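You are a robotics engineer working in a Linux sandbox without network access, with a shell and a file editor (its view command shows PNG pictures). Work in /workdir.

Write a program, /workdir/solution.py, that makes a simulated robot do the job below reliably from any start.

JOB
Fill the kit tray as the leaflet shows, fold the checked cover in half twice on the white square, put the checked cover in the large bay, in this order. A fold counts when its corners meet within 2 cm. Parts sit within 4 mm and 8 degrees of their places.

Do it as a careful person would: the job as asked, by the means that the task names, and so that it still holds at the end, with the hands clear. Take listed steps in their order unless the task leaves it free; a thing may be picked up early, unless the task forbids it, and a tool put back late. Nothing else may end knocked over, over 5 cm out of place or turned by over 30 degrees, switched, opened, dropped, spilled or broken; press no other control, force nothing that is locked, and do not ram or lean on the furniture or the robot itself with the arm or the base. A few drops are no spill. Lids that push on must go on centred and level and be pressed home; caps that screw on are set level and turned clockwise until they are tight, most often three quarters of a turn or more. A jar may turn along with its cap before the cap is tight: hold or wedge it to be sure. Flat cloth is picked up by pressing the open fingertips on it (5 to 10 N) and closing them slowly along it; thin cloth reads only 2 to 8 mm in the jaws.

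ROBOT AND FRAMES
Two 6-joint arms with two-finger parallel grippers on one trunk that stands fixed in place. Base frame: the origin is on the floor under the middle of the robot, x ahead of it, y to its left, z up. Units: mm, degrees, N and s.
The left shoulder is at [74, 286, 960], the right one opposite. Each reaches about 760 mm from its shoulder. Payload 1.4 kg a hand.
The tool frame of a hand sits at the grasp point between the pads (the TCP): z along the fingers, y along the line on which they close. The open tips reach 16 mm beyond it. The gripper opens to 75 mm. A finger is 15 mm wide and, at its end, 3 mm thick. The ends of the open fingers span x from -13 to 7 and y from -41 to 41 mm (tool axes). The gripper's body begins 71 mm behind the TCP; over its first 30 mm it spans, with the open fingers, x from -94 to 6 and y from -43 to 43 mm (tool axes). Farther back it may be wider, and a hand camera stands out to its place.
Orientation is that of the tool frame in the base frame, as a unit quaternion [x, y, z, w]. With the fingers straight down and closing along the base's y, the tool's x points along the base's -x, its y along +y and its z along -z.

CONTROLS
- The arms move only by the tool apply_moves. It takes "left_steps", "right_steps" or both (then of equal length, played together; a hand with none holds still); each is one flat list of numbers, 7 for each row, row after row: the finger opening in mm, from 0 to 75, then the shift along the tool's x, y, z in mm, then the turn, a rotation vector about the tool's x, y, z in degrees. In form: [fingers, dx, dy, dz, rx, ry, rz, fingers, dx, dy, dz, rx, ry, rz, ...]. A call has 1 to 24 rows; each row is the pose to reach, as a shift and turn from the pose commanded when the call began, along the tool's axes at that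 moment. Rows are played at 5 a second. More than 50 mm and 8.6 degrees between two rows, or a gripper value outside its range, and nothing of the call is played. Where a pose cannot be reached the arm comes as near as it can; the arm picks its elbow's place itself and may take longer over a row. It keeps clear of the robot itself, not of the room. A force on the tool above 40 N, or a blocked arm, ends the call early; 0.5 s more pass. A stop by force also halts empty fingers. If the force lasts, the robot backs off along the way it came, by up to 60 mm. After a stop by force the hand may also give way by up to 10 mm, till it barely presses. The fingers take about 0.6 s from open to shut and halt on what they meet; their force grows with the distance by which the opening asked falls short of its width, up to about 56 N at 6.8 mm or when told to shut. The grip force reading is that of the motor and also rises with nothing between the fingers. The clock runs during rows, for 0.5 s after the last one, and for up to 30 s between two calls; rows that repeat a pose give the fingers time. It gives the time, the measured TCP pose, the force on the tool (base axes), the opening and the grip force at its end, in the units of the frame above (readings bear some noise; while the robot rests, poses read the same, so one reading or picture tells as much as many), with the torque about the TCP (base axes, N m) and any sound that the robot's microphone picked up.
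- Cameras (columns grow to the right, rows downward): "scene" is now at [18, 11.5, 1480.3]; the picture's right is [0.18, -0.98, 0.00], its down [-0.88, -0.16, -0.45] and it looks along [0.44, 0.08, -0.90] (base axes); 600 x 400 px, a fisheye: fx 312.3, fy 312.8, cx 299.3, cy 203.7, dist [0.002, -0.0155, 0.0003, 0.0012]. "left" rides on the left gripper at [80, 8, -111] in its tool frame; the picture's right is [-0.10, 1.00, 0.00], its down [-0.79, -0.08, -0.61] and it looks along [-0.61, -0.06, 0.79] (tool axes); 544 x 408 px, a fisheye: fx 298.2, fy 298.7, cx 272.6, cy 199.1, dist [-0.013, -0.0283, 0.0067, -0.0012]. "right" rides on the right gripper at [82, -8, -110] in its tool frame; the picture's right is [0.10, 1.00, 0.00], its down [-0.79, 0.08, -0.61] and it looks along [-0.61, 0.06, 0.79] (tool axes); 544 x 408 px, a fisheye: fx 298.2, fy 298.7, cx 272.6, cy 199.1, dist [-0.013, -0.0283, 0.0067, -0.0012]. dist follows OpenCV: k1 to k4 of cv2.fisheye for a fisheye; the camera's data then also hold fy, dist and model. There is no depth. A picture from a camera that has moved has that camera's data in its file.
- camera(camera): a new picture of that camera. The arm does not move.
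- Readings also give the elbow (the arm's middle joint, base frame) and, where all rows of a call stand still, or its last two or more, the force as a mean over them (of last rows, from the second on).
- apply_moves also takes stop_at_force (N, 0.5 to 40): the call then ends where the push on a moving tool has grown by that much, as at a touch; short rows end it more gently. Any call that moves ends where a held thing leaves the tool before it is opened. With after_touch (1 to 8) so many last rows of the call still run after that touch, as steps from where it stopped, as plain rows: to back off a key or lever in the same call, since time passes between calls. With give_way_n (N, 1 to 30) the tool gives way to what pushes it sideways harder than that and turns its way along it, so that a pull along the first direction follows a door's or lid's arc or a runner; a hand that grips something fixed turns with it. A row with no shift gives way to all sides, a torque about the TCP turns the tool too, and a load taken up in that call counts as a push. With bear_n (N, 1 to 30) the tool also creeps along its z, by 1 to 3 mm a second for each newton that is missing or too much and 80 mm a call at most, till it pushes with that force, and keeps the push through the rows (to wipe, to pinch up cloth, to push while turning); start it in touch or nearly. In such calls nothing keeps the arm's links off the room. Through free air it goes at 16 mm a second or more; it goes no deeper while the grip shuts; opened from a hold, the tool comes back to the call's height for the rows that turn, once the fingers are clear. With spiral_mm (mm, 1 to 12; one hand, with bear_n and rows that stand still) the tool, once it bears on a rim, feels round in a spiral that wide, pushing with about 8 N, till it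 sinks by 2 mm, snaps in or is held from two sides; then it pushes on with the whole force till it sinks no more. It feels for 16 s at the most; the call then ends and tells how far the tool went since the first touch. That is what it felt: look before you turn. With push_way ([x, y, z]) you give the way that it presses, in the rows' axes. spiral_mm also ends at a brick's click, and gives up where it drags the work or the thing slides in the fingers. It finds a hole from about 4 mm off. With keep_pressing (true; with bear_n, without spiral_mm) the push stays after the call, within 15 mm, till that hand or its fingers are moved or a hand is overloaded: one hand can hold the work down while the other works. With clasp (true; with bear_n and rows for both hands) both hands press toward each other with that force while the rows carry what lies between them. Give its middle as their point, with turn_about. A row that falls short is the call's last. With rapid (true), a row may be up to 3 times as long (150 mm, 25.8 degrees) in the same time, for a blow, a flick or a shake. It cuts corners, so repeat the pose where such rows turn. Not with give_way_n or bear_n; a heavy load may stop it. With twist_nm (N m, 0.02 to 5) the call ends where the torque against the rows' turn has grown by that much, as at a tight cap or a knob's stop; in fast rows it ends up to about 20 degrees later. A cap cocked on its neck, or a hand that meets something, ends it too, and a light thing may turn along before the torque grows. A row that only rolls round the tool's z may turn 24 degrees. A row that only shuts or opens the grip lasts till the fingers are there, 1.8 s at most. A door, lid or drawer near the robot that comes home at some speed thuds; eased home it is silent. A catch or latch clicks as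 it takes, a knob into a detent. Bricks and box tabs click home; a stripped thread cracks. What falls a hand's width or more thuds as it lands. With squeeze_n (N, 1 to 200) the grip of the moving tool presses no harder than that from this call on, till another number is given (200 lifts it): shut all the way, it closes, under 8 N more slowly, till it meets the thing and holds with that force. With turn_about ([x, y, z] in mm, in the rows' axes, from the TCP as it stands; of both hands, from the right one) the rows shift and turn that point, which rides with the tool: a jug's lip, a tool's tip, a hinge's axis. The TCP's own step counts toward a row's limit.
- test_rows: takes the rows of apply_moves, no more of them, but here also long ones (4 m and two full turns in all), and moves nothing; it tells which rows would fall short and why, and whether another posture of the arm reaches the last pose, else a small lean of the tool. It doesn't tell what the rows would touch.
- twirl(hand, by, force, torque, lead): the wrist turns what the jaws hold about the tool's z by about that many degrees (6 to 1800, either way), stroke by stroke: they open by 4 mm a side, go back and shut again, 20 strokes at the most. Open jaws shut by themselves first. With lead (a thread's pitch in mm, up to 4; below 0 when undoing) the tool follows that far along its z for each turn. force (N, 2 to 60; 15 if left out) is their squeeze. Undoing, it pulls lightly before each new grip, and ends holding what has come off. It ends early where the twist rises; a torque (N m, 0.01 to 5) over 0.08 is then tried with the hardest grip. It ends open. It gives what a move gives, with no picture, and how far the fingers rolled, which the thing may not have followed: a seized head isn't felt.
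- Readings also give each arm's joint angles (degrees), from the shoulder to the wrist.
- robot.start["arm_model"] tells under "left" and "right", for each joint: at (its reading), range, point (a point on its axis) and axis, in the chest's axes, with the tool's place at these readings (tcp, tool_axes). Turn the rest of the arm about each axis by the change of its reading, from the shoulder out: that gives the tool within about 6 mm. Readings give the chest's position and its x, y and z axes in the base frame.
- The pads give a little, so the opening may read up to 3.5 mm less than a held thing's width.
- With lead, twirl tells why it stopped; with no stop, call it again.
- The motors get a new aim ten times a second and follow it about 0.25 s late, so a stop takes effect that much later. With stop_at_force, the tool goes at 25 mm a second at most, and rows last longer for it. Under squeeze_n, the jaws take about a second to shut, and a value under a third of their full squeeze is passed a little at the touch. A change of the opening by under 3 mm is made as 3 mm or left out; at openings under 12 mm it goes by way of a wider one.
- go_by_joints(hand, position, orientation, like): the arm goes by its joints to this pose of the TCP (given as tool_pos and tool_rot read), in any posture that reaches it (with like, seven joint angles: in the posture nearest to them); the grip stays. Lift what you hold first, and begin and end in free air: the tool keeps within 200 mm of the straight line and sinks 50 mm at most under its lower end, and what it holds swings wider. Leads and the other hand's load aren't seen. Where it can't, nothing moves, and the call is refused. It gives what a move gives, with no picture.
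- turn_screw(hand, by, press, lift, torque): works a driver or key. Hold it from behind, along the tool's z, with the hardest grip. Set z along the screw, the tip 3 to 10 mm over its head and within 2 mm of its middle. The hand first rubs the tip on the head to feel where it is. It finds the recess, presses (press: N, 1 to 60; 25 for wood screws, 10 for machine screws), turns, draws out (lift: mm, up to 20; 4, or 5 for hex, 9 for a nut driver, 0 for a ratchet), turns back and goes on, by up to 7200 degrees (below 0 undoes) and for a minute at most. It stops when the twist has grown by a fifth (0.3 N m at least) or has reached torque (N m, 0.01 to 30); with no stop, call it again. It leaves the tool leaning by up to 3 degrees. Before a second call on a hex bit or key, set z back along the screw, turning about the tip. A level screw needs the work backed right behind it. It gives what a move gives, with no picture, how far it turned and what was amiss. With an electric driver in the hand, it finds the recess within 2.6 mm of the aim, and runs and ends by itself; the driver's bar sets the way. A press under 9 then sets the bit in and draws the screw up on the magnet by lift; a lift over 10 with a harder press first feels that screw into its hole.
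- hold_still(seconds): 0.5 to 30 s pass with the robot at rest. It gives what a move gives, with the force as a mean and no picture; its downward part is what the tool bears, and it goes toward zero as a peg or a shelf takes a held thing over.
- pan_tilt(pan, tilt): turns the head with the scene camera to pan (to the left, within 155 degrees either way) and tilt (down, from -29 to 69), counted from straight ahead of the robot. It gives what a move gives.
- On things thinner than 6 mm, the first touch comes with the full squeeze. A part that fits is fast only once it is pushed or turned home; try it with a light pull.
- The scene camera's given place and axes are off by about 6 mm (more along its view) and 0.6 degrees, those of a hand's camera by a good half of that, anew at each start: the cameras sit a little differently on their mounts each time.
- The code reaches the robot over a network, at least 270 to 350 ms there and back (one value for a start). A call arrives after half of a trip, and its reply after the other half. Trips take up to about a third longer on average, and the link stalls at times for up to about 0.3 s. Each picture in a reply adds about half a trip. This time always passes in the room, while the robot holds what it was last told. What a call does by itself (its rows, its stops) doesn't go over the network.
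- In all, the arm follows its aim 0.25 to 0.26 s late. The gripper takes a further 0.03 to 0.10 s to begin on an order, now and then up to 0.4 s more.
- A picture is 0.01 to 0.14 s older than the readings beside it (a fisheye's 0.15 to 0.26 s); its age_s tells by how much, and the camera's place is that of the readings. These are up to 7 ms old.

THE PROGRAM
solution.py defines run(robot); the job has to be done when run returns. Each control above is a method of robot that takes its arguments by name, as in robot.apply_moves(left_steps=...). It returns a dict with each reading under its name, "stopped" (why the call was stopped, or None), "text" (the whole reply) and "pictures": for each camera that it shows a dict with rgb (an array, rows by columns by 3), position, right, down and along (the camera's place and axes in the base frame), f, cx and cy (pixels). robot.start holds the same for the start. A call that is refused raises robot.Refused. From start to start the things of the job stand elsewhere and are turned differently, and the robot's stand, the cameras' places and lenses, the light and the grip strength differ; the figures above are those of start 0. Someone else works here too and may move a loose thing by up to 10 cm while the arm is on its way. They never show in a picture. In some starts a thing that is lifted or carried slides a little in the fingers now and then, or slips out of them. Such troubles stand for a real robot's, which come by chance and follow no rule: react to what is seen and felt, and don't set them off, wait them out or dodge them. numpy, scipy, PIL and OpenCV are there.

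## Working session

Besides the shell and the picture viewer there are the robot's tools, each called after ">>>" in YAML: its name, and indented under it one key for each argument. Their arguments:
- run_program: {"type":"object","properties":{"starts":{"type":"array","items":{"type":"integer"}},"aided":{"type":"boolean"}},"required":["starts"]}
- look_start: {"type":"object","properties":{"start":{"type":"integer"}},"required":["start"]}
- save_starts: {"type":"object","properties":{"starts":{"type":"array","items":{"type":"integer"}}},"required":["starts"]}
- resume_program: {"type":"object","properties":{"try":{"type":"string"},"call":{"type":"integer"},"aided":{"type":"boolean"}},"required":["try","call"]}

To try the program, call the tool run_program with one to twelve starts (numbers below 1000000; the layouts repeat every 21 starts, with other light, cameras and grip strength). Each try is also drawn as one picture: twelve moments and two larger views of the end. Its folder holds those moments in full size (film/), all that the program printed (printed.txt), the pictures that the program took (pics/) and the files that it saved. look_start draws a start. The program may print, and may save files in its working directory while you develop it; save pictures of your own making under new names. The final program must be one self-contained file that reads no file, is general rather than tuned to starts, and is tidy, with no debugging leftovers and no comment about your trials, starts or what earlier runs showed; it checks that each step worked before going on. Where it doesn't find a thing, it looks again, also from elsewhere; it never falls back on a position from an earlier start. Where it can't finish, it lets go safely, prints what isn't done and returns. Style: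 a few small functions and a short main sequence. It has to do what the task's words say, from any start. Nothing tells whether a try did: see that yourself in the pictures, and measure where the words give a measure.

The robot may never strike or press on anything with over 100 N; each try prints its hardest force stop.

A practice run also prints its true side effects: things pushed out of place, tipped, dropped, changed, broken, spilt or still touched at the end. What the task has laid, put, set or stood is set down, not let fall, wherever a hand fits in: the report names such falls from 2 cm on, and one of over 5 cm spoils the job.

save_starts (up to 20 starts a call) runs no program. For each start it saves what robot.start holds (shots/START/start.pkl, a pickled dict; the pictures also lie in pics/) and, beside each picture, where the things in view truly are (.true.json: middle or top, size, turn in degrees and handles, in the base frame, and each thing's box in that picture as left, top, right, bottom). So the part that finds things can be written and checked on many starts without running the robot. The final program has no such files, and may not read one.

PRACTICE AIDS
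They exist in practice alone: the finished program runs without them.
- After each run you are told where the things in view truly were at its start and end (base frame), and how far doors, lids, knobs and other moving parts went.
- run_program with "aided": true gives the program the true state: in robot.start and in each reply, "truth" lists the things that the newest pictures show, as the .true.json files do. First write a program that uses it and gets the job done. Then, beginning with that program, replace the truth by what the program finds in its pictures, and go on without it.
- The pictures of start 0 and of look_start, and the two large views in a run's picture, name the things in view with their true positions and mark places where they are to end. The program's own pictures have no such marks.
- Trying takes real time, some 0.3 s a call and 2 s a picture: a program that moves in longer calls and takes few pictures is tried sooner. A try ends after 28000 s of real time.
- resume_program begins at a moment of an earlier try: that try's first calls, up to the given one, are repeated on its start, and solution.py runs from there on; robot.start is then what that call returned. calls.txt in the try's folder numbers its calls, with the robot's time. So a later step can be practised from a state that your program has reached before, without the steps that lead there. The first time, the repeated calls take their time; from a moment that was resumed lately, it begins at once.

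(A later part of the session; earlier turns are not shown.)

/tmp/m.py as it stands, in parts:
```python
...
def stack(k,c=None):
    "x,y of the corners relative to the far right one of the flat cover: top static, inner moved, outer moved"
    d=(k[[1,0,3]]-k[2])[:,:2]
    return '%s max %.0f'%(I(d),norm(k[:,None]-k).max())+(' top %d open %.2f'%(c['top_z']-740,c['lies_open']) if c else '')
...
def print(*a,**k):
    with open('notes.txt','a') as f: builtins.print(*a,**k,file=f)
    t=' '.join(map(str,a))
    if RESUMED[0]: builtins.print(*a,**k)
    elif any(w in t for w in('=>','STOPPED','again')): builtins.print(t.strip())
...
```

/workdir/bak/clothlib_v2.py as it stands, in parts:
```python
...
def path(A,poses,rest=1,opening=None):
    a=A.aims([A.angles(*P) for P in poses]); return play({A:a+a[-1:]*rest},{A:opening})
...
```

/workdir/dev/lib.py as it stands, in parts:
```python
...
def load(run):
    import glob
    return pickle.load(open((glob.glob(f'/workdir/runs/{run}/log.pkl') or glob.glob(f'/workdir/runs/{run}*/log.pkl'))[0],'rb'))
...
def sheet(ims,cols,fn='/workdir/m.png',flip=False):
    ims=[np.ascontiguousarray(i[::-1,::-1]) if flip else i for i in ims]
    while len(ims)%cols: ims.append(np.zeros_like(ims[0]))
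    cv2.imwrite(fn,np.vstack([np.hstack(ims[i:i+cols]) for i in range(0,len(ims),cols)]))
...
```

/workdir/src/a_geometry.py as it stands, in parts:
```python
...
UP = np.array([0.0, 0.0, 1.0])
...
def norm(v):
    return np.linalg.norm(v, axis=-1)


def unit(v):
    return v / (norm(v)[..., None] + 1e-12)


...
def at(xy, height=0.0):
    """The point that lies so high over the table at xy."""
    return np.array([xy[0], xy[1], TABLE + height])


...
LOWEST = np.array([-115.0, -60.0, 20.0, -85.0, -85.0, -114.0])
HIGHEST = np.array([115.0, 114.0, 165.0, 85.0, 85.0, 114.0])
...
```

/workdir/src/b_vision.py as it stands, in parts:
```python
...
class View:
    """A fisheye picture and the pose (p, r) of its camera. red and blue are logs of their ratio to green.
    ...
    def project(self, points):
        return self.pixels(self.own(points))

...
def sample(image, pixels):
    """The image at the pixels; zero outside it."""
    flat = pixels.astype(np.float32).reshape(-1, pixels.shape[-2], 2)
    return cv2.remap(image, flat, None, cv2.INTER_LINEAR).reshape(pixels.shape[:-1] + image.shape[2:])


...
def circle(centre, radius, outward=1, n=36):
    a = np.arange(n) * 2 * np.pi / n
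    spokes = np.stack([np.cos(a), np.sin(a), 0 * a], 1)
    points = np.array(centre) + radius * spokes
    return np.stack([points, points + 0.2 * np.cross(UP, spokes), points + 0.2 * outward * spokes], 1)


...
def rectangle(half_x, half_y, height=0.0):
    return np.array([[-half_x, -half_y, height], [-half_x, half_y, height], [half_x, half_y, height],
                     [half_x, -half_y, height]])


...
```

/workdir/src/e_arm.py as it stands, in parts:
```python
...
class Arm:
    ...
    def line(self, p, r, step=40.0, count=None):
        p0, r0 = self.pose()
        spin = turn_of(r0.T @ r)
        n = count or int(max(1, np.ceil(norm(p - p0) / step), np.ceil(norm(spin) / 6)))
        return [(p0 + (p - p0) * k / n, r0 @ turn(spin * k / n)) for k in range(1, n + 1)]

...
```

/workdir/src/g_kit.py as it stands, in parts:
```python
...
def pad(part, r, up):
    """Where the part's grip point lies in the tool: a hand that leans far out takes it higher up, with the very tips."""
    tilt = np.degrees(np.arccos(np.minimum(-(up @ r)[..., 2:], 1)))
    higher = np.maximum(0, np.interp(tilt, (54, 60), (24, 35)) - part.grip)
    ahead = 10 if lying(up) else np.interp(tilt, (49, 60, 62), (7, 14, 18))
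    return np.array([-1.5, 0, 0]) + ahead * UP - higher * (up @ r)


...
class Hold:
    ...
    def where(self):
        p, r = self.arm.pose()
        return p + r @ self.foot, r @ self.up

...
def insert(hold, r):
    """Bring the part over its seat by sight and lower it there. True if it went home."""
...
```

```bash
cd /workdir; cat > dev/s26.py <<'EOF'
import sys; sys.path.insert(0,'/workdir/dev')
from lib import *
for rn in sys.argv[1].split(','):
  try: L=load(rn)
  except Exception: continue
  s=''; k=None
  for i,l in enumerate(L):
    c=[t for t in l.get('truth') or [] if t['name']=='checked cover']
    if not c: continue
    k1=np.array(c[0]['own_corners'])
    if l.get('what')=='cover': k=k1
    if l.get('what')=='tent2':
      p,r=l['pose']
      s+=' | moved k0 %s k3 %s top %.0f tilt %.0f'%(np.round(k1[0]-k[0]).astype(int),np.round(k1[3]-k[3]).astype(int),c[0]['top_z']-740,np.degrees(np.arccos(-r[2,2])))+' mouth-k0 %s'%np.round(l['kw']['mouth']-k[0]).astype(int)[:2]
    if l.get('what')=='shut2': s+=' w%.1f'%l['width']
  print(rn,s)
EOF
python3 dev/s26.py $(ls -d runs/163_start* runs/162_start* runs/158_start*  | sed 's/runs.//' | tr '\n' ',' | sed 's/,$//') | cut -c1-200
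```

```text
158_start24  | moved k0 [-15   3  -1] k3 [-14   3   0] top 16 tilt 1 mouth-k0 [-73  -5] w2.7
158_start25  | moved k0 [-11   1  -1] k3 [-13   2   0] top 16 tilt 1 mouth-k0 [-72  -5] w2.3
158_start26  | moved k0 [-10   3   0] k3 [-10   3   0] top 15 tilt 1 mouth-k0 [-69  -3] w2.5
158_start27  | moved k0 [-14   3   0] k3 [-15   2   1] top 15 tilt 1 mouth-k0 [-68 -25] w1.6 | moved k0 [-13   2   0] k3 [-11   2   0] top 16 tilt 1 mouth-k0 [-67 -31] w1.8 | moved k0 [-16   1   1] k3
158_start28  | moved k0 [-11   3  -1] k3 [-10   2   0] top 16 tilt 1 mouth-k0 [-74 -13] w2.5
158_start31  | moved k0 [-10   2  -1] k3 [-9  1  0] top 16 tilt 1 mouth-k0 [-67  -7] w2.9
158_start33  | moved k0 [-13   2  -1] k3 [-13   2   0] top 16 tilt 1 mouth-k0 [-91  -1] w2.6
158_start34  | moved k0 [2 0 0] k3 [-12   1   0] top 20 tilt 1 mouth-k0 [ -7 -14] w0.0 | moved k0 [-8  7 -1] k3 [-15   3   0] top 20 tilt 1 mouth-k0 [-34   3] w1.6 | moved k0 [-11   8   0] k3 [-15   2
158_start35  | moved k0 [-14   4   1] k3 [-13   3   2] top 18 tilt 1 mouth-k0 [-81  -3] w1.6 | moved k0 [-10   2   0] k3 [-12   1   1] top 20 tilt 1 mouth-k0 [-79  -8] w2.0 | moved k0 [-13   2   2] k3
158_start36  | moved k0 [-9  1  0] k3 [-9  2  0] top 16 tilt 1 mouth-k0 [-65  -7] w2.7
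158_start37  | moved k0 [-8  2  0] k3 [-8  2  0] top 16 tilt 1 mouth-k0 [-67   1] w2.5
158_start39  | moved k0 [-12   3  -1] k3 [-12   3   0] top 16 tilt 1 mouth-k0 [-64 -17] w3.0
162_start42  | moved k0 [-11   1   0] k3 [-20   4   0] top 21 tilt 1 mouth-k0 [-45  -6] w1.9
162_start43  | moved k0 [-9  1  0] k3 [-12   2   0] top 16 tilt 1 mouth-k0 [-61 -12] w2.9
162_start44  | moved k0 [-13   2   0] k3 [-14   2   0] top 16 tilt 1 mouth-k0 [-64  -4] w2.2
162_start47  | moved k0 [-16   2   4] k3 [-19   0   1] top 17 tilt 1 mouth-k0 [-64 -18] w2.0
162_start50  | moved k0 [-26   4   0] k3 [-24   3   0] top 18 tilt 0 mouth-k0 [-81 -12] w2.6
162_start51  | moved k0 [-4  0  0] k3 [-10   2   0] top 15 tilt 0 mouth-k0 [-37 -12] w2.9
162_start52  | moved k0 [-21   2  -1] k3 [-21   2   0] top 25 tilt 1 mouth-k0 [-71 -10] w2.9
162_start53  | moved k0 [-10   1   0] k3 [-11   2   0] top 22 tilt 1 mouth-k0 [-57  -2] w1.9
162_start59  | moved k0 [-18   7   0] k3 [-19   5   0] top 19 tilt 1 mouth-k0 [-67  -9] w2.3
162_start60  | moved k0 [-22   3   0] k3 [-23   3   0] top 18 tilt 1 mouth-k0 [-92 -12] w1.5 | moved k0 [-21   1   0] k3 [-24   1   0] top 27 tilt 1 mouth-k0 [-90 -21] w2.3
162_start61  | moved k0 [-13   2  -1] k3 [-14   2   0] top 15 tilt 1 mouth-k0 [-70  -4] w2.1
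162_start62  | moved k0 [-21   5   2] k3 [-17   2   2] top 18 tilt 1 mouth-k0 [-73 -10] w2.4
163_start0  | moved k0 [-18   2   0] k3 [-13   2   0] top 16 tilt 1 mouth-k0 [-59  -1] w1.9
163_start11  | moved k0 [-12   2  -1] k3 [-15   2   0] top 19 tilt 1 mouth-k0 [-60  12] w2.0
163_start12  | moved k0 [-20   5   0] k3 [-19   4   1] top 17 tilt 1 mouth-k0 [-72 -10] w1.7 | moved k0 [-15   0   3] k3 [-25   0   0] top 29 tilt 1 mouth-k0 [-72 -16] w2.7
163_start13  | moved k0 [-14   4   0] k3 [-15   6   0] top 22 tilt 1 mouth-k0 [-71  -7] w1.8 | moved k0 [-5  2 -1] k3 [-14   4   0] top 21 tilt 1 mouth-k0 [-66 -20] w2.9
163_start18  | moved k0 [-24   2   0] k3 [-20   3   0] top 16 tilt 0 mouth-k0 [-73 -12] w2.1
163_start20  | moved k0 [-15   6   0] k3 [-19   4   0] top 17 tilt 1 mouth-k0 [-73 -17] w1.9 | moved k0 [-24   4   0] k3 [-24   3   0] top 27 tilt 1 mouth-k0 [-72 -25] w3.8
163_start3  | moved k0 [-16   3   0] k3 [-18   5   0] top 19 tilt 1 mouth-k0 [-72   0] w2.1
163_start4  | moved k0 [-26   6  -1] k3 [-21   3   1] top 18 tilt 1 mouth-k0 [-68 -20] w2.0 | moved k0 [-23   4  -1] k3 [-21   3   0] top 21 tilt 1 mouth-k0 [-69 -27] w1.7 | moved k0 [-20   1   0] k3 
163_start6  | moved k0 [-22   6   0] k3 [-21   5   0] top 15 tilt 1 mouth-k0 [-63  -6] w1.9
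163_start7  | moved k0 [-10   1   0] k3 [-10   1   0] top 16 tilt 1 mouth-k0 [-64  -9] w2.2
163_start8  | moved k0 [-14   2   1] k3 [-12   2   1] top 16 tilt 1 mouth-k0 [-70  -5] w2.9
163_start9  | moved k0 [-12   3   0] k3 [-11   2   0] top 18 tilt 0 mouth-k0 [-69 -14] w2.2
```

```bash
cd /workdir; cat > dev/s27.py <<'EOF'
import sys; sys.path.insert(0,'/workdir/dev')
from lib import *
ims=[]
for rn in sys.argv[1].split(','):
  try: L=load(rn)
  except Exception: continue
  for i,l in enumerate(L):
    if l.get('what')==sys.argv[2]:
      v=View(l['pic']); v.p,v.r=l['campose']; p,r=l['pose']
      c=p+15.5*r[:,2]
      u=v.project(c[None])[0].astype(int)
      im=np.ascontiguousarray(v.rgb[max(0,u[1]-45):u[1]+85,u[0]-70:u[0]+70,::-1].astype(np.uint8)); im=cv2.resize(im,(210,195))
      cv2.putText(im,rn[:3]+' '+rn[9:]+' w%.1f'%(l['width']),(3,14),0,.5,(0,255,255),1); ims.append(im)
sheet(ims,9)
EOF
python3 dev/s27.py $(ls -d runs/163_start* runs/162_start* runs/157_start*  | sed 's/runs.//' | tr '\n' ',' | sed 's/,$//') pulled
```

```text
(no output)
```

View /workdir/m.png

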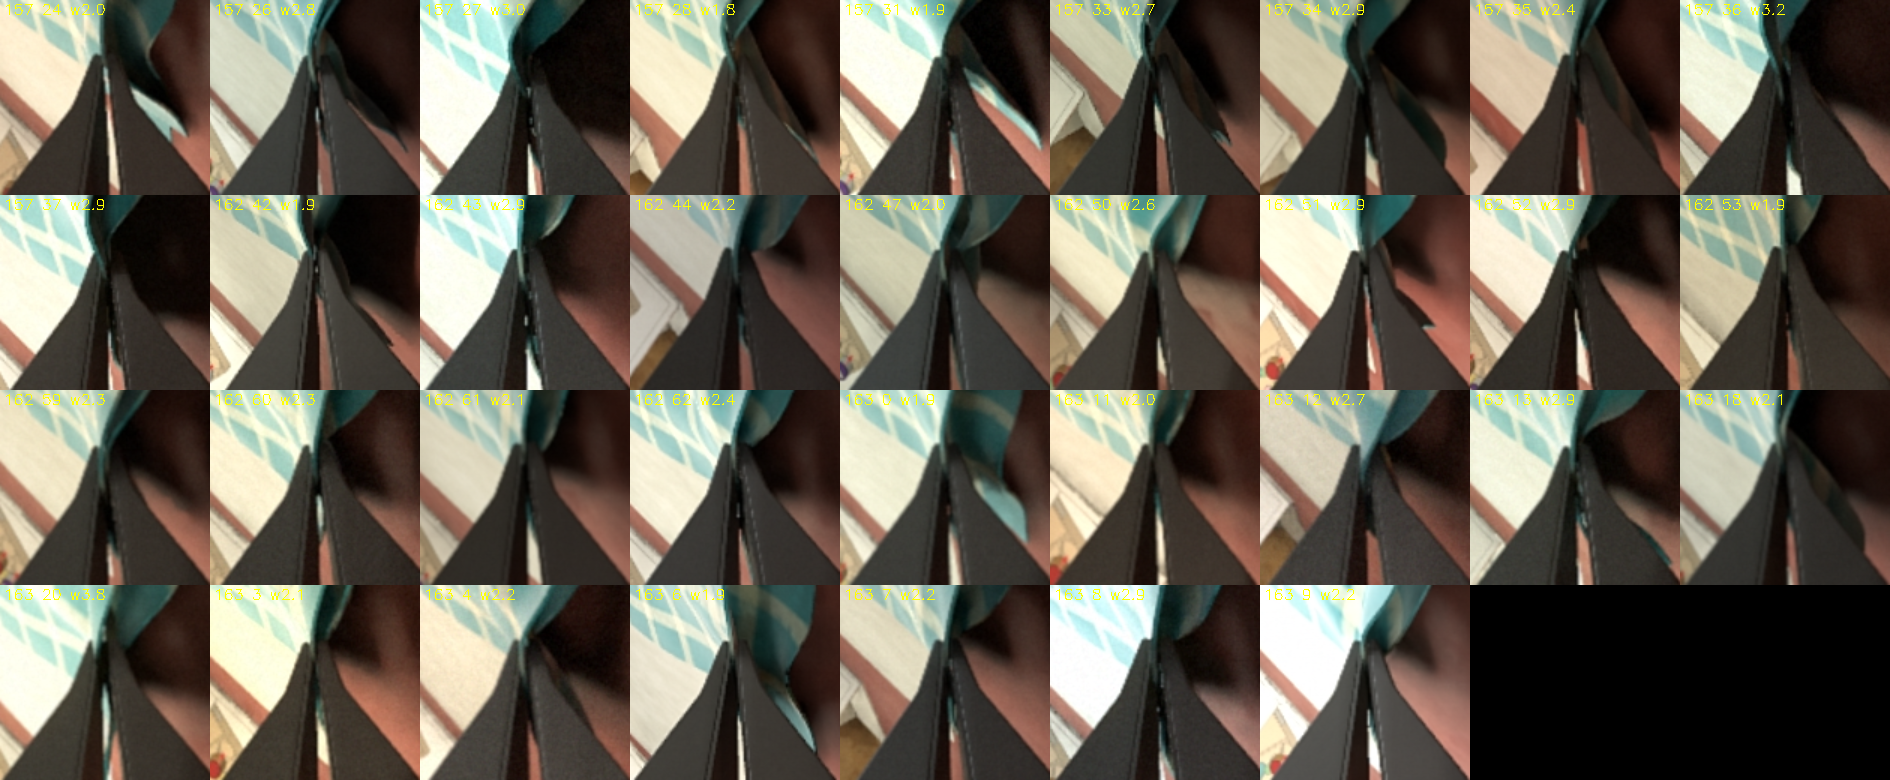

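```bash
cd /workdir; cat src/c_cover.py; grep -n "class View" -A48 src/b_vision.py; grep -n "^def sample" -A14 src/*.py
```

```text
# ---------------------------------------------------------------- finding the cover

def from_above(view, image, middle, half, step, height=2.0):
    """The image as it would show straight from above on a level round middle, and the places of its pixels."""
    offsets = np.arange(-half, half + 0.1, step)
    grid = at(middle, height) + np.stack(np.meshgrid(offsets, offsets, [0], indexing='ij'), -1)[:, :, 0]
    return sample(image.astype(np.float32), view.project(grid)), grid


def cloth_share(view, spots):
    """The share of the spots at which the view shows the cover's colour."""
    return (sample(view.red, view.project(spots.reshape(1, -1, 3))) < -0.21).mean()


class Cover:
    """The cover as it lies near middle: its outline, four corners (anticlockwise), sides and how well it fills them."""

    def __init__(self, view, middle):
        shade, grid = from_above(view, -view.red * (abs(view.blue) < 0.35), middle, 400, 1.5)
        mask = shrink(grow(shade > 0.19, 16), 16)
        contours = cv2.findContours(mask.astype(np.uint8), cv2.RETR_EXTERNAL, cv2.CHAIN_APPROX_NONE)[0]
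        if not contours or max(map(cv2.contourArea, contours)) < 3000:
            raise Trouble('the cover is not in sight')
        columns, rows = max(contours, key=cv2.contourArea)[:, 0].T
        self.outline = grid[rows, columns] - 2 * UP
        flat = self.outline[:, :2].astype(np.float32)
        box = np.array([at(xy) for xy in cv2.boxPoints(cv2.minAreaRect(flat))])
        self.middle = box.mean(0)
        box = np.array(sorted(box, key=lambda corner: heading(corner - self.middle)))
        self.sides = np.sort(norm(box[:2] - box[1:3]))
        self.filled = cv2.contourArea(flat) / self.sides.prod()
        self.corners = np.array([self.corner(box[k], box[k - 1], box[k - 3]) for k in range(4)])

    def corner(self, near, before, after):
        """Where the edges meet that run from near the one point toward the other two."""
        axes = unit(np.array([before, after]) - near)
        own = (self.outline - near) @ axes.T
        lines = []
        for along, across in (own.T, own.T[::-1]):
            edge = (along > across + 10) & (along < 75) & (across < 35)
            lines.append(np.polyfit(along[edge], across[edge], 1) if edge.sum() > 8 else (0, 0))
        (a, b), (c, d) = lines
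        return near + np.linalg.solve([[-a, 1], [1, -c]], [b, d]) @ axes

    def folds(self):
        """How often the cover lies neatly folded; None if it lies otherwise."""
        for count, sides in enumerate(((303, 303), (152, 303), (154, 154))):
            if (abs(self.sides - sides) < 25).all() and self.filled > 0.8:
                return count
        return None

    def crossing(self, point, way):
        """Where a line from a point within the cover leaves it."""
        offsets = self.outline - point
        edge = (abs(offsets @ np.cross(UP, way)) < 12) & (offsets @ way > 0)
        if not edge.any():
            raise Trouble('the cover does not lie in shape')
        return point + way * np.median(offsets[edge] @ way)

    def moved(self, view):
        """Whether cloth shows now just outside the outline."""
        outside = self.outline + 16 * unit(self.outline - self.middle) + 2 * UP
        return (sample(view.red, view.project(outside[None])) < -0.19).mean() > 0.08
5:class View:
6-    """A fisheye picture and the pose (p, r) of its camera. red and blue are logs of their ratio to green.
7-
8-    clear marks the pixels that neither the picture's border nor the camera's own gripper spoils."""
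9-
10-    def __init__(self, picture):
11-        self.rgb = np.asarray(picture['rgb'], np.float32)
12-        self.p = np.array(picture['position'], float)
13-        self.r = Rotation.from_matrix(np.array([picture[k] for k in ('right', 'down', 'along')]).T).as_matrix()
14-        self.focal = np.array([picture['f'], picture['fy']])
15-        self.centre = np.array([picture['cx'], picture['cy']])
16-        self.dist = np.array(picture['dist'])
17-        self.soft = cv2.GaussianBlur(self.rgb, (0, 0), 0.7)
18-        red, green, blue = np.moveaxis(np.log(self.soft + 6), 2, 0)
19-        self.red, self.blue, self.light = red - green, blue - green, self.soft.max(2)
20-        self.clear = np.pad(np.ones(np.subtract(green.shape, 6), bool), 3)
21-
22-    def stretch(self, angle):
23-        s, k = angle * angle, self.dist
24-        return 1 + s * (k[0] + s * (k[1] + s * (k[2] + s * k[3])))
25-
26-    def pixels(self, points):
27-        """Where points in the camera's own axes show."""
28-        off = np.hypot(points[..., 0], points[..., 1]) + 1e-9
29-        angle = np.minimum(np.arctan2(off, points[..., 2]), 1.4)
30-        return points[..., :2] * (angle * self.stretch(angle) / off)[..., None] * self.focal + self.centre
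31-
32-    def own(self, points):
33-        return (np.asarray(points, float) - self.p) @ self.r
34-
35-    def project(self, points):
36-        return self.pixels(self.own(points))
37-
38-    def rays(self, pixels):
39-        m = (np.asarray(pixels, float) - self.centre) / self.focal
40-        angle = off = norm(m) + 1e-9
41-        for _ in range(6):
42-            angle = off / self.stretch(angle)
43-        return np.concatenate([m * (np.sin(angle) / off)[..., None], np.cos(angle)[..., None]], -1) @ self.r.T
44-
45-    def on_level(self, pixels, height):
46-        rays = self.rays(pixels)
47-        return self.p + rays * ((TABLE + height - self.p[2]) / rays[..., 2])[..., None]
48-
49-
50-def sample(image, pixels):
51-    """The image at the pixels; zero outside it."""
52-    flat = pixels.astype(np.float32).reshape(-1, pixels.shape[-2], 2)
53-    return cv2.remap(image, flat, None, cv2.INTER_LINEAR).reshape(pixels.shape[:-1] + image.shape[2:])
src/b_vision.py:50:def sample(image, pixels):
src/b_vision.py-51-    """The image at the pixels; zero outside it."""
src/b_vision.py-52-    flat = pixels.astype(np.float32).reshape(-1, pixels.shape[-2], 2)
src/b_vision.py-53-    return cv2.remap(image, flat, None, cv2.INTER_LINEAR).reshape(pixels.shape[:-1] + image.shape[2:])
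src/b_vision.py-54-
src/b_vision.py-55-
src/b_vision.py-56-def blur(image, sigma):
src/b_vision.py-57-    return cv2.GaussianBlur(image.astype(np.float32), (0, 0), sigma)
src/b_vision.py-58-
src/b_vision.py-59-
src/b_vision.py-60-def disc(radius):
src/b_vision.py-61-    return cv2.getStructuringElement(cv2.MORPH_ELLIPSE, (2 * radius + 1, 2 * radius + 1))
src/b_vision.py-62-
src/b_vision.py-63-
src/b_vision.py-64-def grow(mask, radius):
```

```bash
cd /workdir; cat > dev/s28.py <<'EOF'
import sys; sys.path.insert(0,'/workdir/dev')
from lib import *
from scipy import ndimage
def outline(v,m,out,asides,heights):
    cloth=sample(v.red,v.project(m+np.outer(asides,out)[:,None]+np.outer(heights,UP)))<-0.17
    cloth=ndimage.binary_closing(np.pad(cloth,((0,0),(0,0))),np.ones((1,1)))
    low=np.where(cloth.any(1),heights[cloth.argmax(1)],heights[-1])
    return ndimage.grey_opening(low,size=1)
ims=[]
for rn in sys.argv[1].split(','):
  L=load(rn); n=0
  for i,l in enumerate(L):
    if l.get('what')=='tent2': kw=l['kw']; t=l
    if l.get('what')=='pre2':
      w=[x for x in L[i:] if x.get('what')=='shut2'][0]['width']
      p,r=l['pose']
      way=unit(r[:,1]*[1,1,0]); way=way*np.sign(-way[1]); out=np.cross(UP,way)
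      m=kw['mouth'].copy(); tip=p+15.5*r[:,2]-np.sign(r[2,1])*r[:,1]*20
      v=View(l['pic']); v.p,v.r=l['campose']
      asides=np.arange(-45,46,1.); heights=np.arange(-14,26,.5)
      low=outline(v,m,out,asides,heights); b=np.percentile(low,15)
      ray=m-v.p; m=m+way*(b*(ray@way)/-ray[2])
      low=outline(v,m,out,asides,heights)
      g=np.stack(np.meshgrid(np.arange(-45,45,.3),np.arange(28,-10,-.3)),-1)
      im=sample(v.rgb,v.project(m-g[...,:1]*out+g[...,1:]*UP))[...,::-1]; im=np.ascontiguousarray(np.clip(im*1.1,0,255).astype(np.uint8))
      a=-(tip-m)@out
      P_=lambda x,z:(int((x+45)/.3),int((28-z)/.3))
      cv2.rectangle(im,P_(a-7.5,0),P_(a+7.5,3),(0,0,255),1)
      for x,z in zip(asides,low): cv2.circle(im,P_(-x,z),1,(255,0,255),-1)
      cv2.putText(im,rn[:3]+' '+rn[9:]+' w%.1f d%.0f'%(w,(m-kw['mouth'])@way),(3,14),0,.5,(255,0,0),1); ims.append(im)
sheet(ims,6)
EOF
python3 dev/s28.py $(ls -d runs/163_start* runs/162_start* | sed 's/runs.//' | tr '\n' ',' | sed 's/,$//')
```

```text
(no output)
```

View /workdir/m.png

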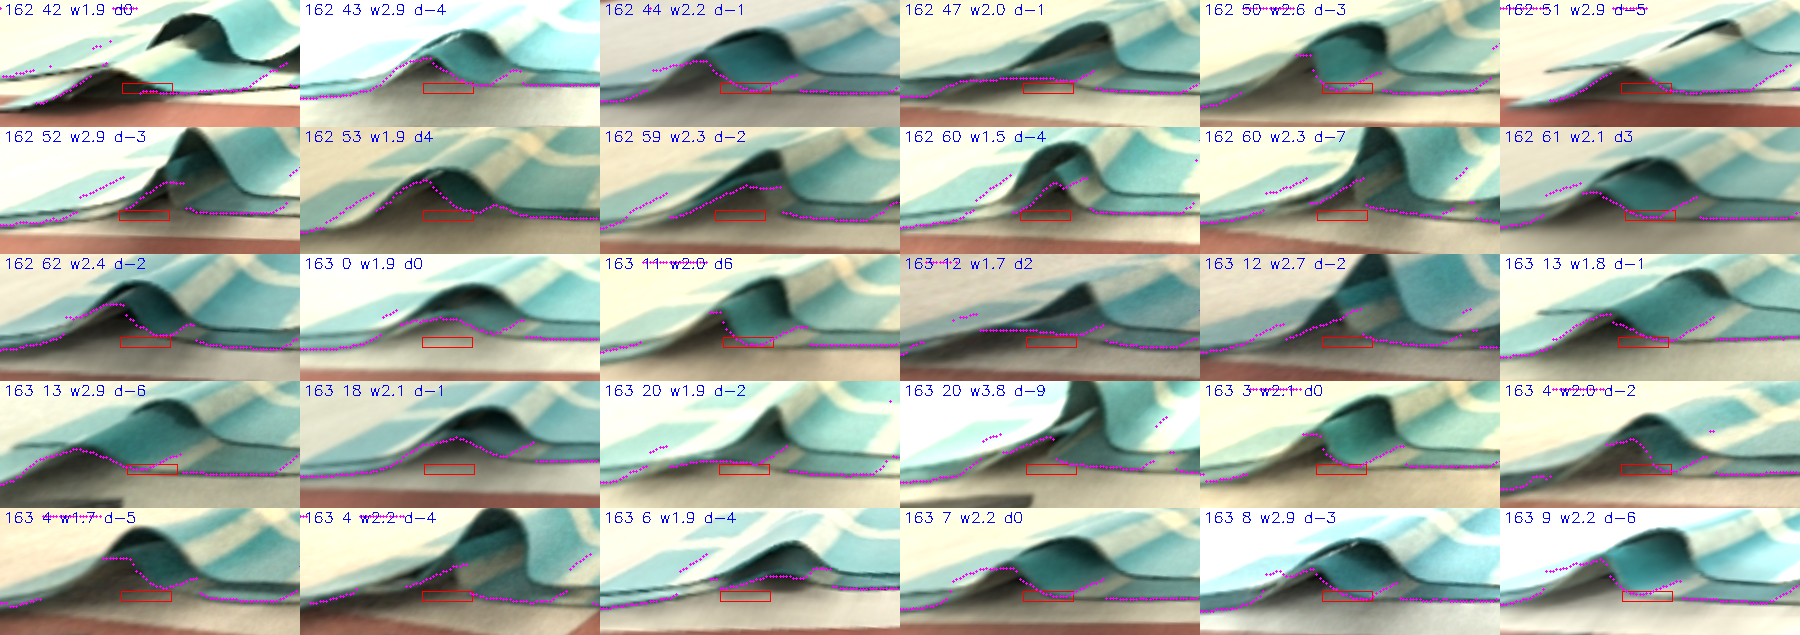

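```bash
cd /workdir; grep -n "^def finger" -A10 src/*.py; cat > dev/s29.py <<'EOF'
import sys; sys.path.insert(0,'/workdir/dev')
from lib import *
ims=[]
for rn in sys.argv[1].split(','):
  L=load(rn); n=0
  for i,l in enumerate(L):
    if l.get('what')=='tent2': kw=l['kw']; t=l
    if l.get('what')=='pre2':
      n+=1
      if n>1: continue
      s2=[x for x in L[i:] if x.get('what')=='shut2'][0]; w=s2['width']
      p,r=l['pose']
      way=unit(r[:,1]*[1,1,0]); way=way*np.sign(-way[1]); out=np.cross(UP,way)
      m=kw['mouth'].copy(); tip=p+15.5*r[:,2]-np.sign(r[2,1])*r[:,1]*l['width']/2
      v=View(l['pic']); v.p,v.r=l['campose']
      c=m+5*UP-8*way; z=unit(c-v.p); x=unit(np.cross(z,UP)); y=np.cross(z,x); g=np.stack(np.meshgrid(np.arange(-48,48,.2),np.arange(-25,25,.2)),-1)
      im=sample(v.rgb,v.project(c+g[...,:1]*x+g[...,1:]*y))[...,::-1]; im=np.ascontiguousarray(np.clip(im*1.15,0,255).astype(np.uint8))
      def P_(q):
          d=q-v.p; d=d*norm(c-v.p)/(d@z); return (int((d@x+48)/.2),int((d@y+25)/.2))
      for s in(-7.5,7.5):
          a=tip+s*r[:,0]; cv2.circle(im,P_(a),2,(0,0,255),-1); a=at(a); cv2.line(im,P_(a),P_(a+22*way),(0,255,255),1)
      cv2.putText(im,rn[:3]+' '+rn[9:]+' w%.1f'%(w)+' drift %.1f'%((s2['pose'][0]+15.5*s2['pose'][1][:,2]-tip)@out),(3,14),0,.5,(255,0,0),1); ims.append(im)
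sheet(ims,4)
EOF
python3 dev/s29.py $(ls -d runs/163_start* | sed 's/runs.//' | tr '\n' ',' | sed 's/,$//')
```

```text
src/b_vision.py:301:def finger_outline(width):
src/b_vision.py-302-    tip, knee, root = np.array([[6.7, 2.8, 14.4], [7.0, 7.4, -12.8], [7.0, 20.3, -44.0]])
src/b_vision.py-303-    inner, heel, back = np.array([[6.7, 0.0, 14.4], [-7.0, 0.1, 14.7], [-45.0, 0.8, -37.0]])
src/b_vision.py-304-    edges = [(tip, knee, (0, -1, 0), 2.5), (knee, root, (0, -1, 0), 2.2), (inner, heel, (0, 1, 0), 2.5),
src/b_vision.py-305-             (heel, back, (0, 1, 0), 3.5), (inner, tip, (-1, 0, -1), 0.7)]
src/b_vision.py-306-    one = np.concatenate([straight(0.9 * a + 0.1 * b, 0.1 * a + 0.9 * b, side, step) for a, b, side, step in edges])
src/b_vision.py-307-    one = one + [0, width / 2, 0]
src/b_vision.py-308-    return np.concatenate([one, one * [1, -1, 1]])
src/b_vision.py-309-
src/b_vision.py-310-
src/b_vision.py-311-def fit_mount(view, p, r, width):
--
src/d_bench.py:5:def finger(opening, side, depths=(15.5, 11, 6, 0, -6, -13, -21, -29, -37, -44, -62)):
src/d_bench.py-6-    """Points on one finger, in the tool's axes."""
src/d_bench.py-7-    levels, back, thick = np.array([[-62, -44, -37, -13, 15.5], [-94, -94, -46, -28, -8], [20.3, 20.3, 17, 7.4, 2.8]])
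src/d_bench.py-8-    return np.array([(x, side * (opening / 2 + t), z) for z in depths for t in (0, np.interp(z, levels, thick))
src/d_bench.py-9-                     for x in np.linspace(np.interp(z, levels, back), 7, 4)])
src/d_bench.py-10-
src/d_bench.py-11-
src/d_bench.py-12-@lru_cache
src/d_bench.py-13-def hand_balls(opening):
src/d_bench.py-14-    """Balls (x, y, z, radius) that cover the fingers, the gripper's body and its camera, in the tool's axes."""
src/d_bench.py-15-    balls = [(*point, 0) for side in (1, -1) for point in finger(opening, side)]
```

View /workdir/m.png

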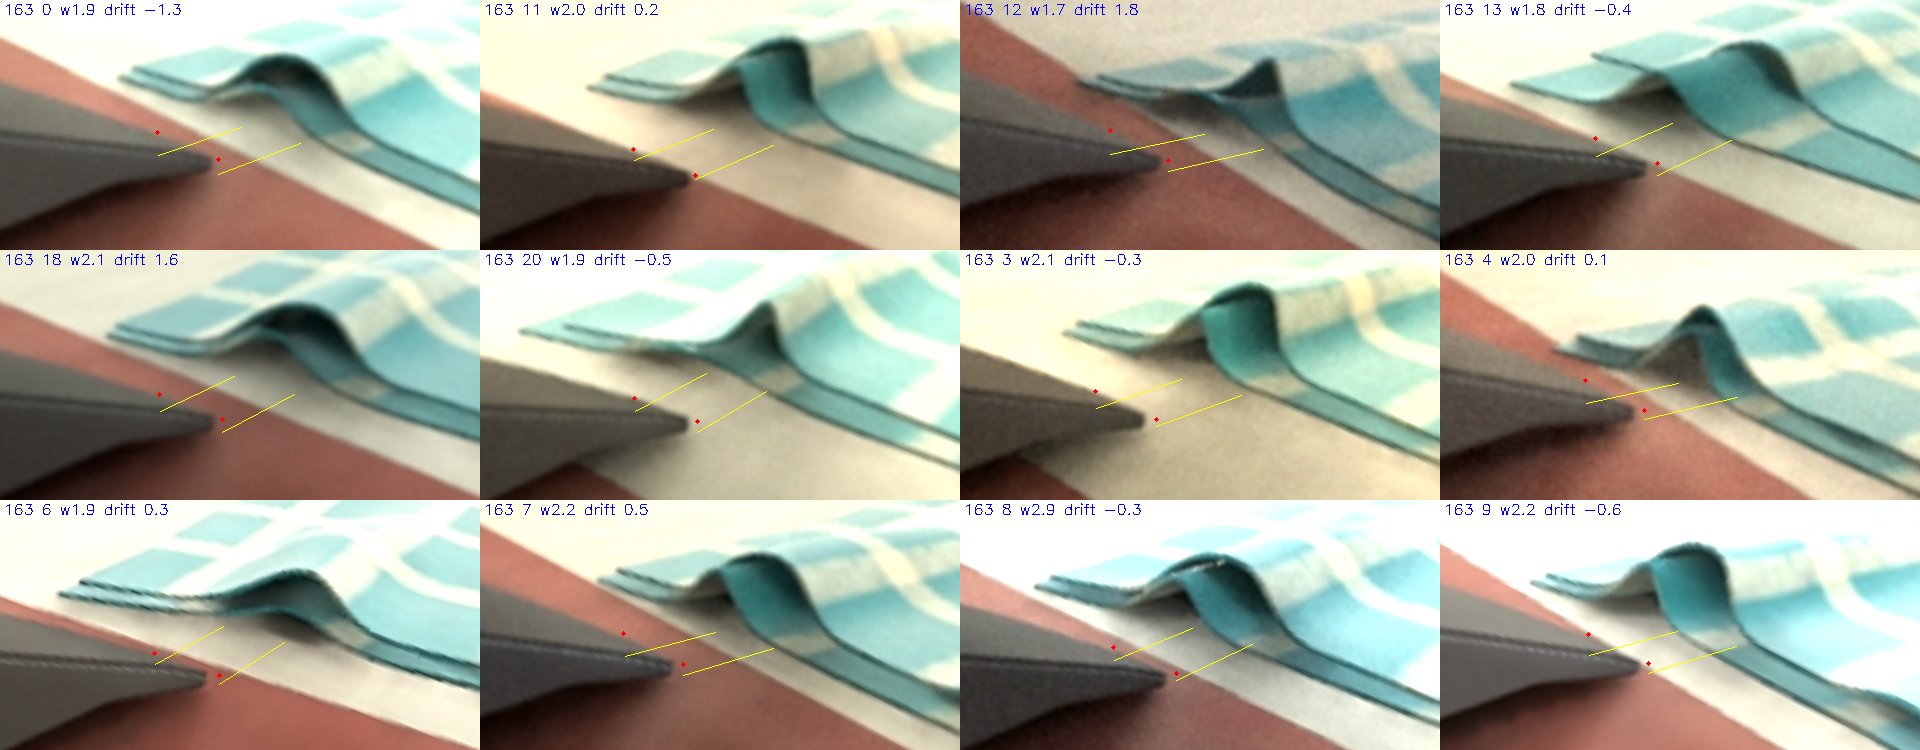

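```bash
cd /workdir; grep -n "class Spy" -A32 exp/common.py; sed -n 1,3p runs/163_start4/calls.txt | cut -c1-300; ls runs/163_start4 | head -20; grep -n "slide_under" runs/163_start4/*.txt | head -12 | cut -c1-200
```

```text
25:class Spy:
26-    def __init__(s,robot): s.robot=robot; s.start=robot.start; s.Refused=robot.Refused; s.n=0
27-    def __getattr__(s,name):
28-        f=getattr(s.robot,name)
29-        def call(**kw):
30-            import inspect
31-            s.n+=1; r=f(**kw); t=r.get('text','')
32-            if name=='camera': s.truth=r.get('truth')
33-            if 'held thing' in (r.get('stopped') or '') and BENCH[0] and any(len(A.load) for A in BENCH[0].arms): print(' LEFT',s.n,end='')
34-            if name!='test_rows' and ('reach' in t or (r.get('stopped') and 'held thing' not in r['stopped']) or 'sound' in t):
35-                print('##',s.n,'>'.join(x.function for x in inspect.stack()[1:6][::-1]),(r.get('stopped') or '')[:90],[l[-110:] for l in t.split('\n') if 'reach' in l or 'sound' in l])
36-            return r
37-        return call
38-def save_state(robot,bench,name,**extra):
39-    robot.hold_still(seconds=.5)
40-    S=dict(bench={k:v for k,v in bench.__dict__.items() if k not in('robot','arms','parts','view')},parts=[(p.foot,p.up,p.lettering) for p in bench.parts],seated=[p.seated for p in bench.parts],arms=[{k:v for k,v in A.__dict__.items() if k not in('robot','bench','reply')} for A in bench.arms],extra=extra)
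41-    pickle.dump(S,open(f'state_{name}.pkl','wb')); print(' [%s@%d]'%(name,robot.n),end='')
42-def load_state(robot,run,name):
43-    S=pickle.load(open(f'/workdir/runs/{run}/state_{name}.pkl','rb'))
44-    bench=Bench(robot); bench.__dict__.update(S['bench']); bench.parts=kit()
45-    for p,v in zip(bench.parts,S.get('parts',[])): p.foot,p.up,p.lettering=v
46-    for p,v in zip(bench.parts,S.get('seated',[])): p.seated=v
47-    for d in S['arms']:
48-        A=Arm.__new__(Arm); A.unsure=True; A.__dict__.update(d); A.robot,A.bench=robot,bench; A.read(robot.start); bench.arms.append(A)
49-    if 'T' in S['extra']: SHIFT[0]=(bench.tray-S['extra']['T'])*[1,1,0]
50-    return bench,S['extra']
1 1.0 s go_by_joints
2 2.1 s go_by_joints
3 7.8 s apply_moves
calls.txt
film
film.png
log.pkl
notes.txt
pics
printed.txt
solution.py
state_folded.pkl
state_ready.pkl
state_strip.pkl
```

```bash
cd /workdir; cat > dev/s30.py <<'EOF'
import sys; sys.path.insert(0,'/workdir/dev')
from lib import *
print(LOWEST,HIGHEST)
for rn in sys.argv[1].split(','):
  L=load(rn); n=0
  for i,l in enumerate(L):
    if l.get('what')=='tent2': kw=l['kw']; t=l
    if l.get('what')=='pre2':
      s2=[x for x in L[i:] if x.get('what')=='shut2'][0]; w=s2['width']
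      p,r=l['pose']
      print(rn,'w',w,'tilt',kw['tilt'],'xz %.2f'%r[2,0],'roll %.0f'%np.degrees(np.arccos(-r[2,2])),'q',np.round(l['qs'][0]).astype(int),'F',l['force'],np.round(kw['mouth'][:2]))
EOF
python3 dev/s30.py $(ls -d runs/163_start* runs/162_start* | sed 's/runs.//' | tr '\n' ',' | sed 's/,$//'); grep -n "^def facing" -A4 src/a_geometry.py; sed -n 1,40p runs/163_start18/notes.txt | cut -c1-300 | head -12; grep -n "##" runs/163_start13/notes.txt runs/163_start11/notes.txt | cut -c1-500
```

```text
[-115.  -60.   20.  -85.  -85. -114.] [115. 114. 165.  85.  85. 114.]
162_start42 w 1.9 tilt 16 xz -0.13 roll 62 q [ 34  52 106  48 -57 -33] F [-2.2  0.1  5.4] [355. 324.]
162_start43 w 2.9 tilt 8 xz -0.06 roll 61 q [ 32  66  77  79 -49 -51] F [-0.9 -0.6  6. ] [366. 348.]
162_start44 w 2.2 tilt 24 xz -0.19 roll 63 q [ 48  64  80  72 -55 -52] F [-3.4 -0.3  5.3] [362. 439.]
162_start47 w 2.0 tilt 20 xz -0.15 roll 63 q [ 37  48 116  34 -65 -33] F [-3.9  2.2  7.9] [357. 306.]
162_start50 w 2.6 tilt 16 xz -0.15 roll 61 q [ 46  63  81  73 -53 -51] F [-1.2 -0.5  4.3] [351. 408.]
162_start51 w 2.9 tilt 20 xz -0.14 roll 63 q [ 32  53 103  47 -61 -25] F [-1.9  0.1  4.1] [368. 317.]
162_start52 w 2.9 tilt 16 xz -0.13 roll 61 q [ 43  65  78  76 -49 -52] F [-2.7 -0.3  2.9] [357. 411.]
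162_start53 w 1.9 tilt 8 xz -0.07 roll 61 q [ 45  63  85  78 -41 -63] F [-2.2 -1.1  4.2] [320. 401.]
162_start59 w 2.3 tilt 16 xz -0.14 roll 62 q [ 36  50 111  43 -63 -39] F [-3.1  1.6  7.4] [356. 310.]
162_start60 w 1.5 tilt 8 xz -0.06 roll 61 q [ 36  64  80  73 -52 -46] F [-3.3 -0.6  3.2] [355. 360.]
162_start60 w 2.3 tilt 12 xz -0.09 roll 61 q [ 40  56  96  59 -55 -40] F [-1.2  1.2  4.9] [339. 355.]
162_start61 w 2.1 tilt 12 xz -0.09 roll 61 q [ 42  66  75  78 -48 -60] F [-2.9 -0.1  4.7] [364. 402.]
162_start62 w 2.4 tilt 8 xz -0.05 roll 61 q [ 38  63  84  73 -54 -49] F [-2.6 -0.6  4.7] [354. 358.]
163_start0 w 1.9 tilt 16 xz -0.12 roll 62 q [ 32  53 104  49 -57 -33] F [-3.   1.8  7.4] [367. 316.]
163_start11 w 2.0 tilt 12 xz -0.09 roll 61 q [ 45  63  84  78 -43 -64] F [-2.6 -0.7  4.1] [323. 416.]
163_start12 w 1.7 tilt 24 xz -0.20 roll 63 q [ 55  65  77  74 -53 -55] F [-2.2 -1.7  4.9] [354. 463.]
163_start12 w 2.7 tilt 20 xz -0.17 roll 62 q [ 57  64  78  75 -51 -55] F [-1.4 -1.6  5.3] [338. 461.]
163_start13 w 1.8 tilt 12 xz -0.08 roll 61 q [ 32  54 101  53 -58 -42] F [-2.9  0.2  5.9] [357. 307.]
163_start13 w 2.9 tilt 12 xz -0.09 roll 61 q [ 33  50 111  46 -60 -39] F [-1.7  0.9  6.1] [342. 299.]
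163_start18 w 2.1 tilt 8 xz -0.06 roll 61 q [ 37  63  82  73 -51 -47] F [-2.6 -0.2  5.2] [360. 358.]
163_start20 w 1.9 tilt 8 xz -0.05 roll 61 q [ 34  60  90  67 -56 -46] F [-1.5  0.8  4.8] [354. 322.]
163_start20 w 3.8 tilt 8 xz -0.05 roll 61 q [ 36  57  98  61 -57 -44] F [-2.3  0.8  7.2] [344. 319.]
163_start3 w 2.1 tilt 16 xz -0.14 roll 61 q [ 41  62  83  70 -55 -46] F [-2.5 -1.2  4.8] [360. 379.]
163_start4 w 2.0 tilt 24 xz -0.20 roll 63 q [ 50  69  69  76 -54 -51] F [-2.6 -1.9  4.2] [382. 451.]
163_start4 w 1.7 tilt 20 xz -0.16 roll 62 q [ 51  67  73  76 -52 -50] F [-2.   0.2  5.5] [363. 451.]
163_start4 w 2.2 tilt 16 xz -0.13 roll 62 q [ 53  66  75  77 -51 -51] F [-2.7 -1.9  3.4] [350. 451.]
163_start6 w 1.9 tilt 4 xz -0.03 roll 60 q [ 35  64  81  77 -47 -53] F [-1.5  0.5  4.6] [359. 355.]
163_start7 w 2.2 tilt 20 xz -0.17 roll 62 q [ 45  64  78  73 -54 -51] F [-3.4  0.2  5.1] [366. 412.]
163_start8 w 2.9 tilt 12 xz -0.09 roll 61 q [ 44  66  75  78 -51 -52] F [-2.4 -0.9  5.9] [357. 413.]
163_start9 w 2.2 tilt 20 xz -0.15 roll 62 q [ 31  51 108  41 -61 -22] F [-3.9  2.6  7.4] [363. 302.]
70:def facing(yaw, tilt=0.0):
71-    """Fingers down, jaws level, the hand's camera looking toward yaw and the tips leaning that way by tilt."""
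72-    return about(2, yaw) @ about(1, -tilt) @ DOWN
73-
74-
{'topple': 'pincushion', 'topple2': 0}

 [ready@57]
survey [729, -133, 740] 0.0 0.0 1.0 [('pincushion', [728, -133, 763])] 
pincushion cost 16.5 r [60, 30, 90]
pincushion cost infLooking again: the pincushion is out of reach.

survey [729, -133, 740] 0.0 0.0 1.0 [('pincushion', [728, -133, 763])] 
pincushion cost 16.5 r [60, 30, 90]
pincushion cost infLooking again: the pincushion is out of reach.

survey [729, -133, 740] 0.0 0.0 1.0 [('pincushion', [728, -133, 763])] 
runs/163_start13/notes.txt:10:needle tube cost 5.5 r [32, -40, -40]## 120 transfer>approach>travel>follow>play  ['r as the arm can: row 11 (row 11: joint 4 at its end (1 is at the shoulder); short by 18.0 mm and 4.0 degrees)']
runs/163_start13/notes.txt:23:pinch off 1.4 w 6.8 [[20, 25], [25, 2], [22, 14]] max 32 low3 [[20, 26], [19, -1], [19, 13]] max 33 gap 35 bare 0.00 -0.01 w 4.4 along [76, 19] peek3 [[22, 25], [17, -1], [18, 12]] max 33 ## 340 step>take_stack>trace>follow>play stopped in row 13 (right hand): the force on the tool passed its limit at 40 N (the readin []
runs/163_start11/notes.txt:8:pinch off -0.9 w 2.4 [[-1, 3], [-12, -2], [-9, -1]] max 13 low3 [[-3, 3], [-13, -3], [-10, -2]] max 14 gap 38 bare 0.03 -0.03 w 2.4 along [72, 36] peek3 [[-2, 2], [-8, 0], [-8, -1]] max 9 gap 12 gap 25 bare 0.00 -0.03 k2-tip [38, -29, 16] held3 [[0, 4], [-8, 2], [-8, 1]] max 10 shut3 4.0 hang3 [[3, 1], [-8, 0], [-6, -2]] max 12 ## 199 stow>sweep>trace>follow>play  ["d as far as the arm can: row 12 (row 12: the arm would meet the robot's body; short by 5.0 mm and 1.0 
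```

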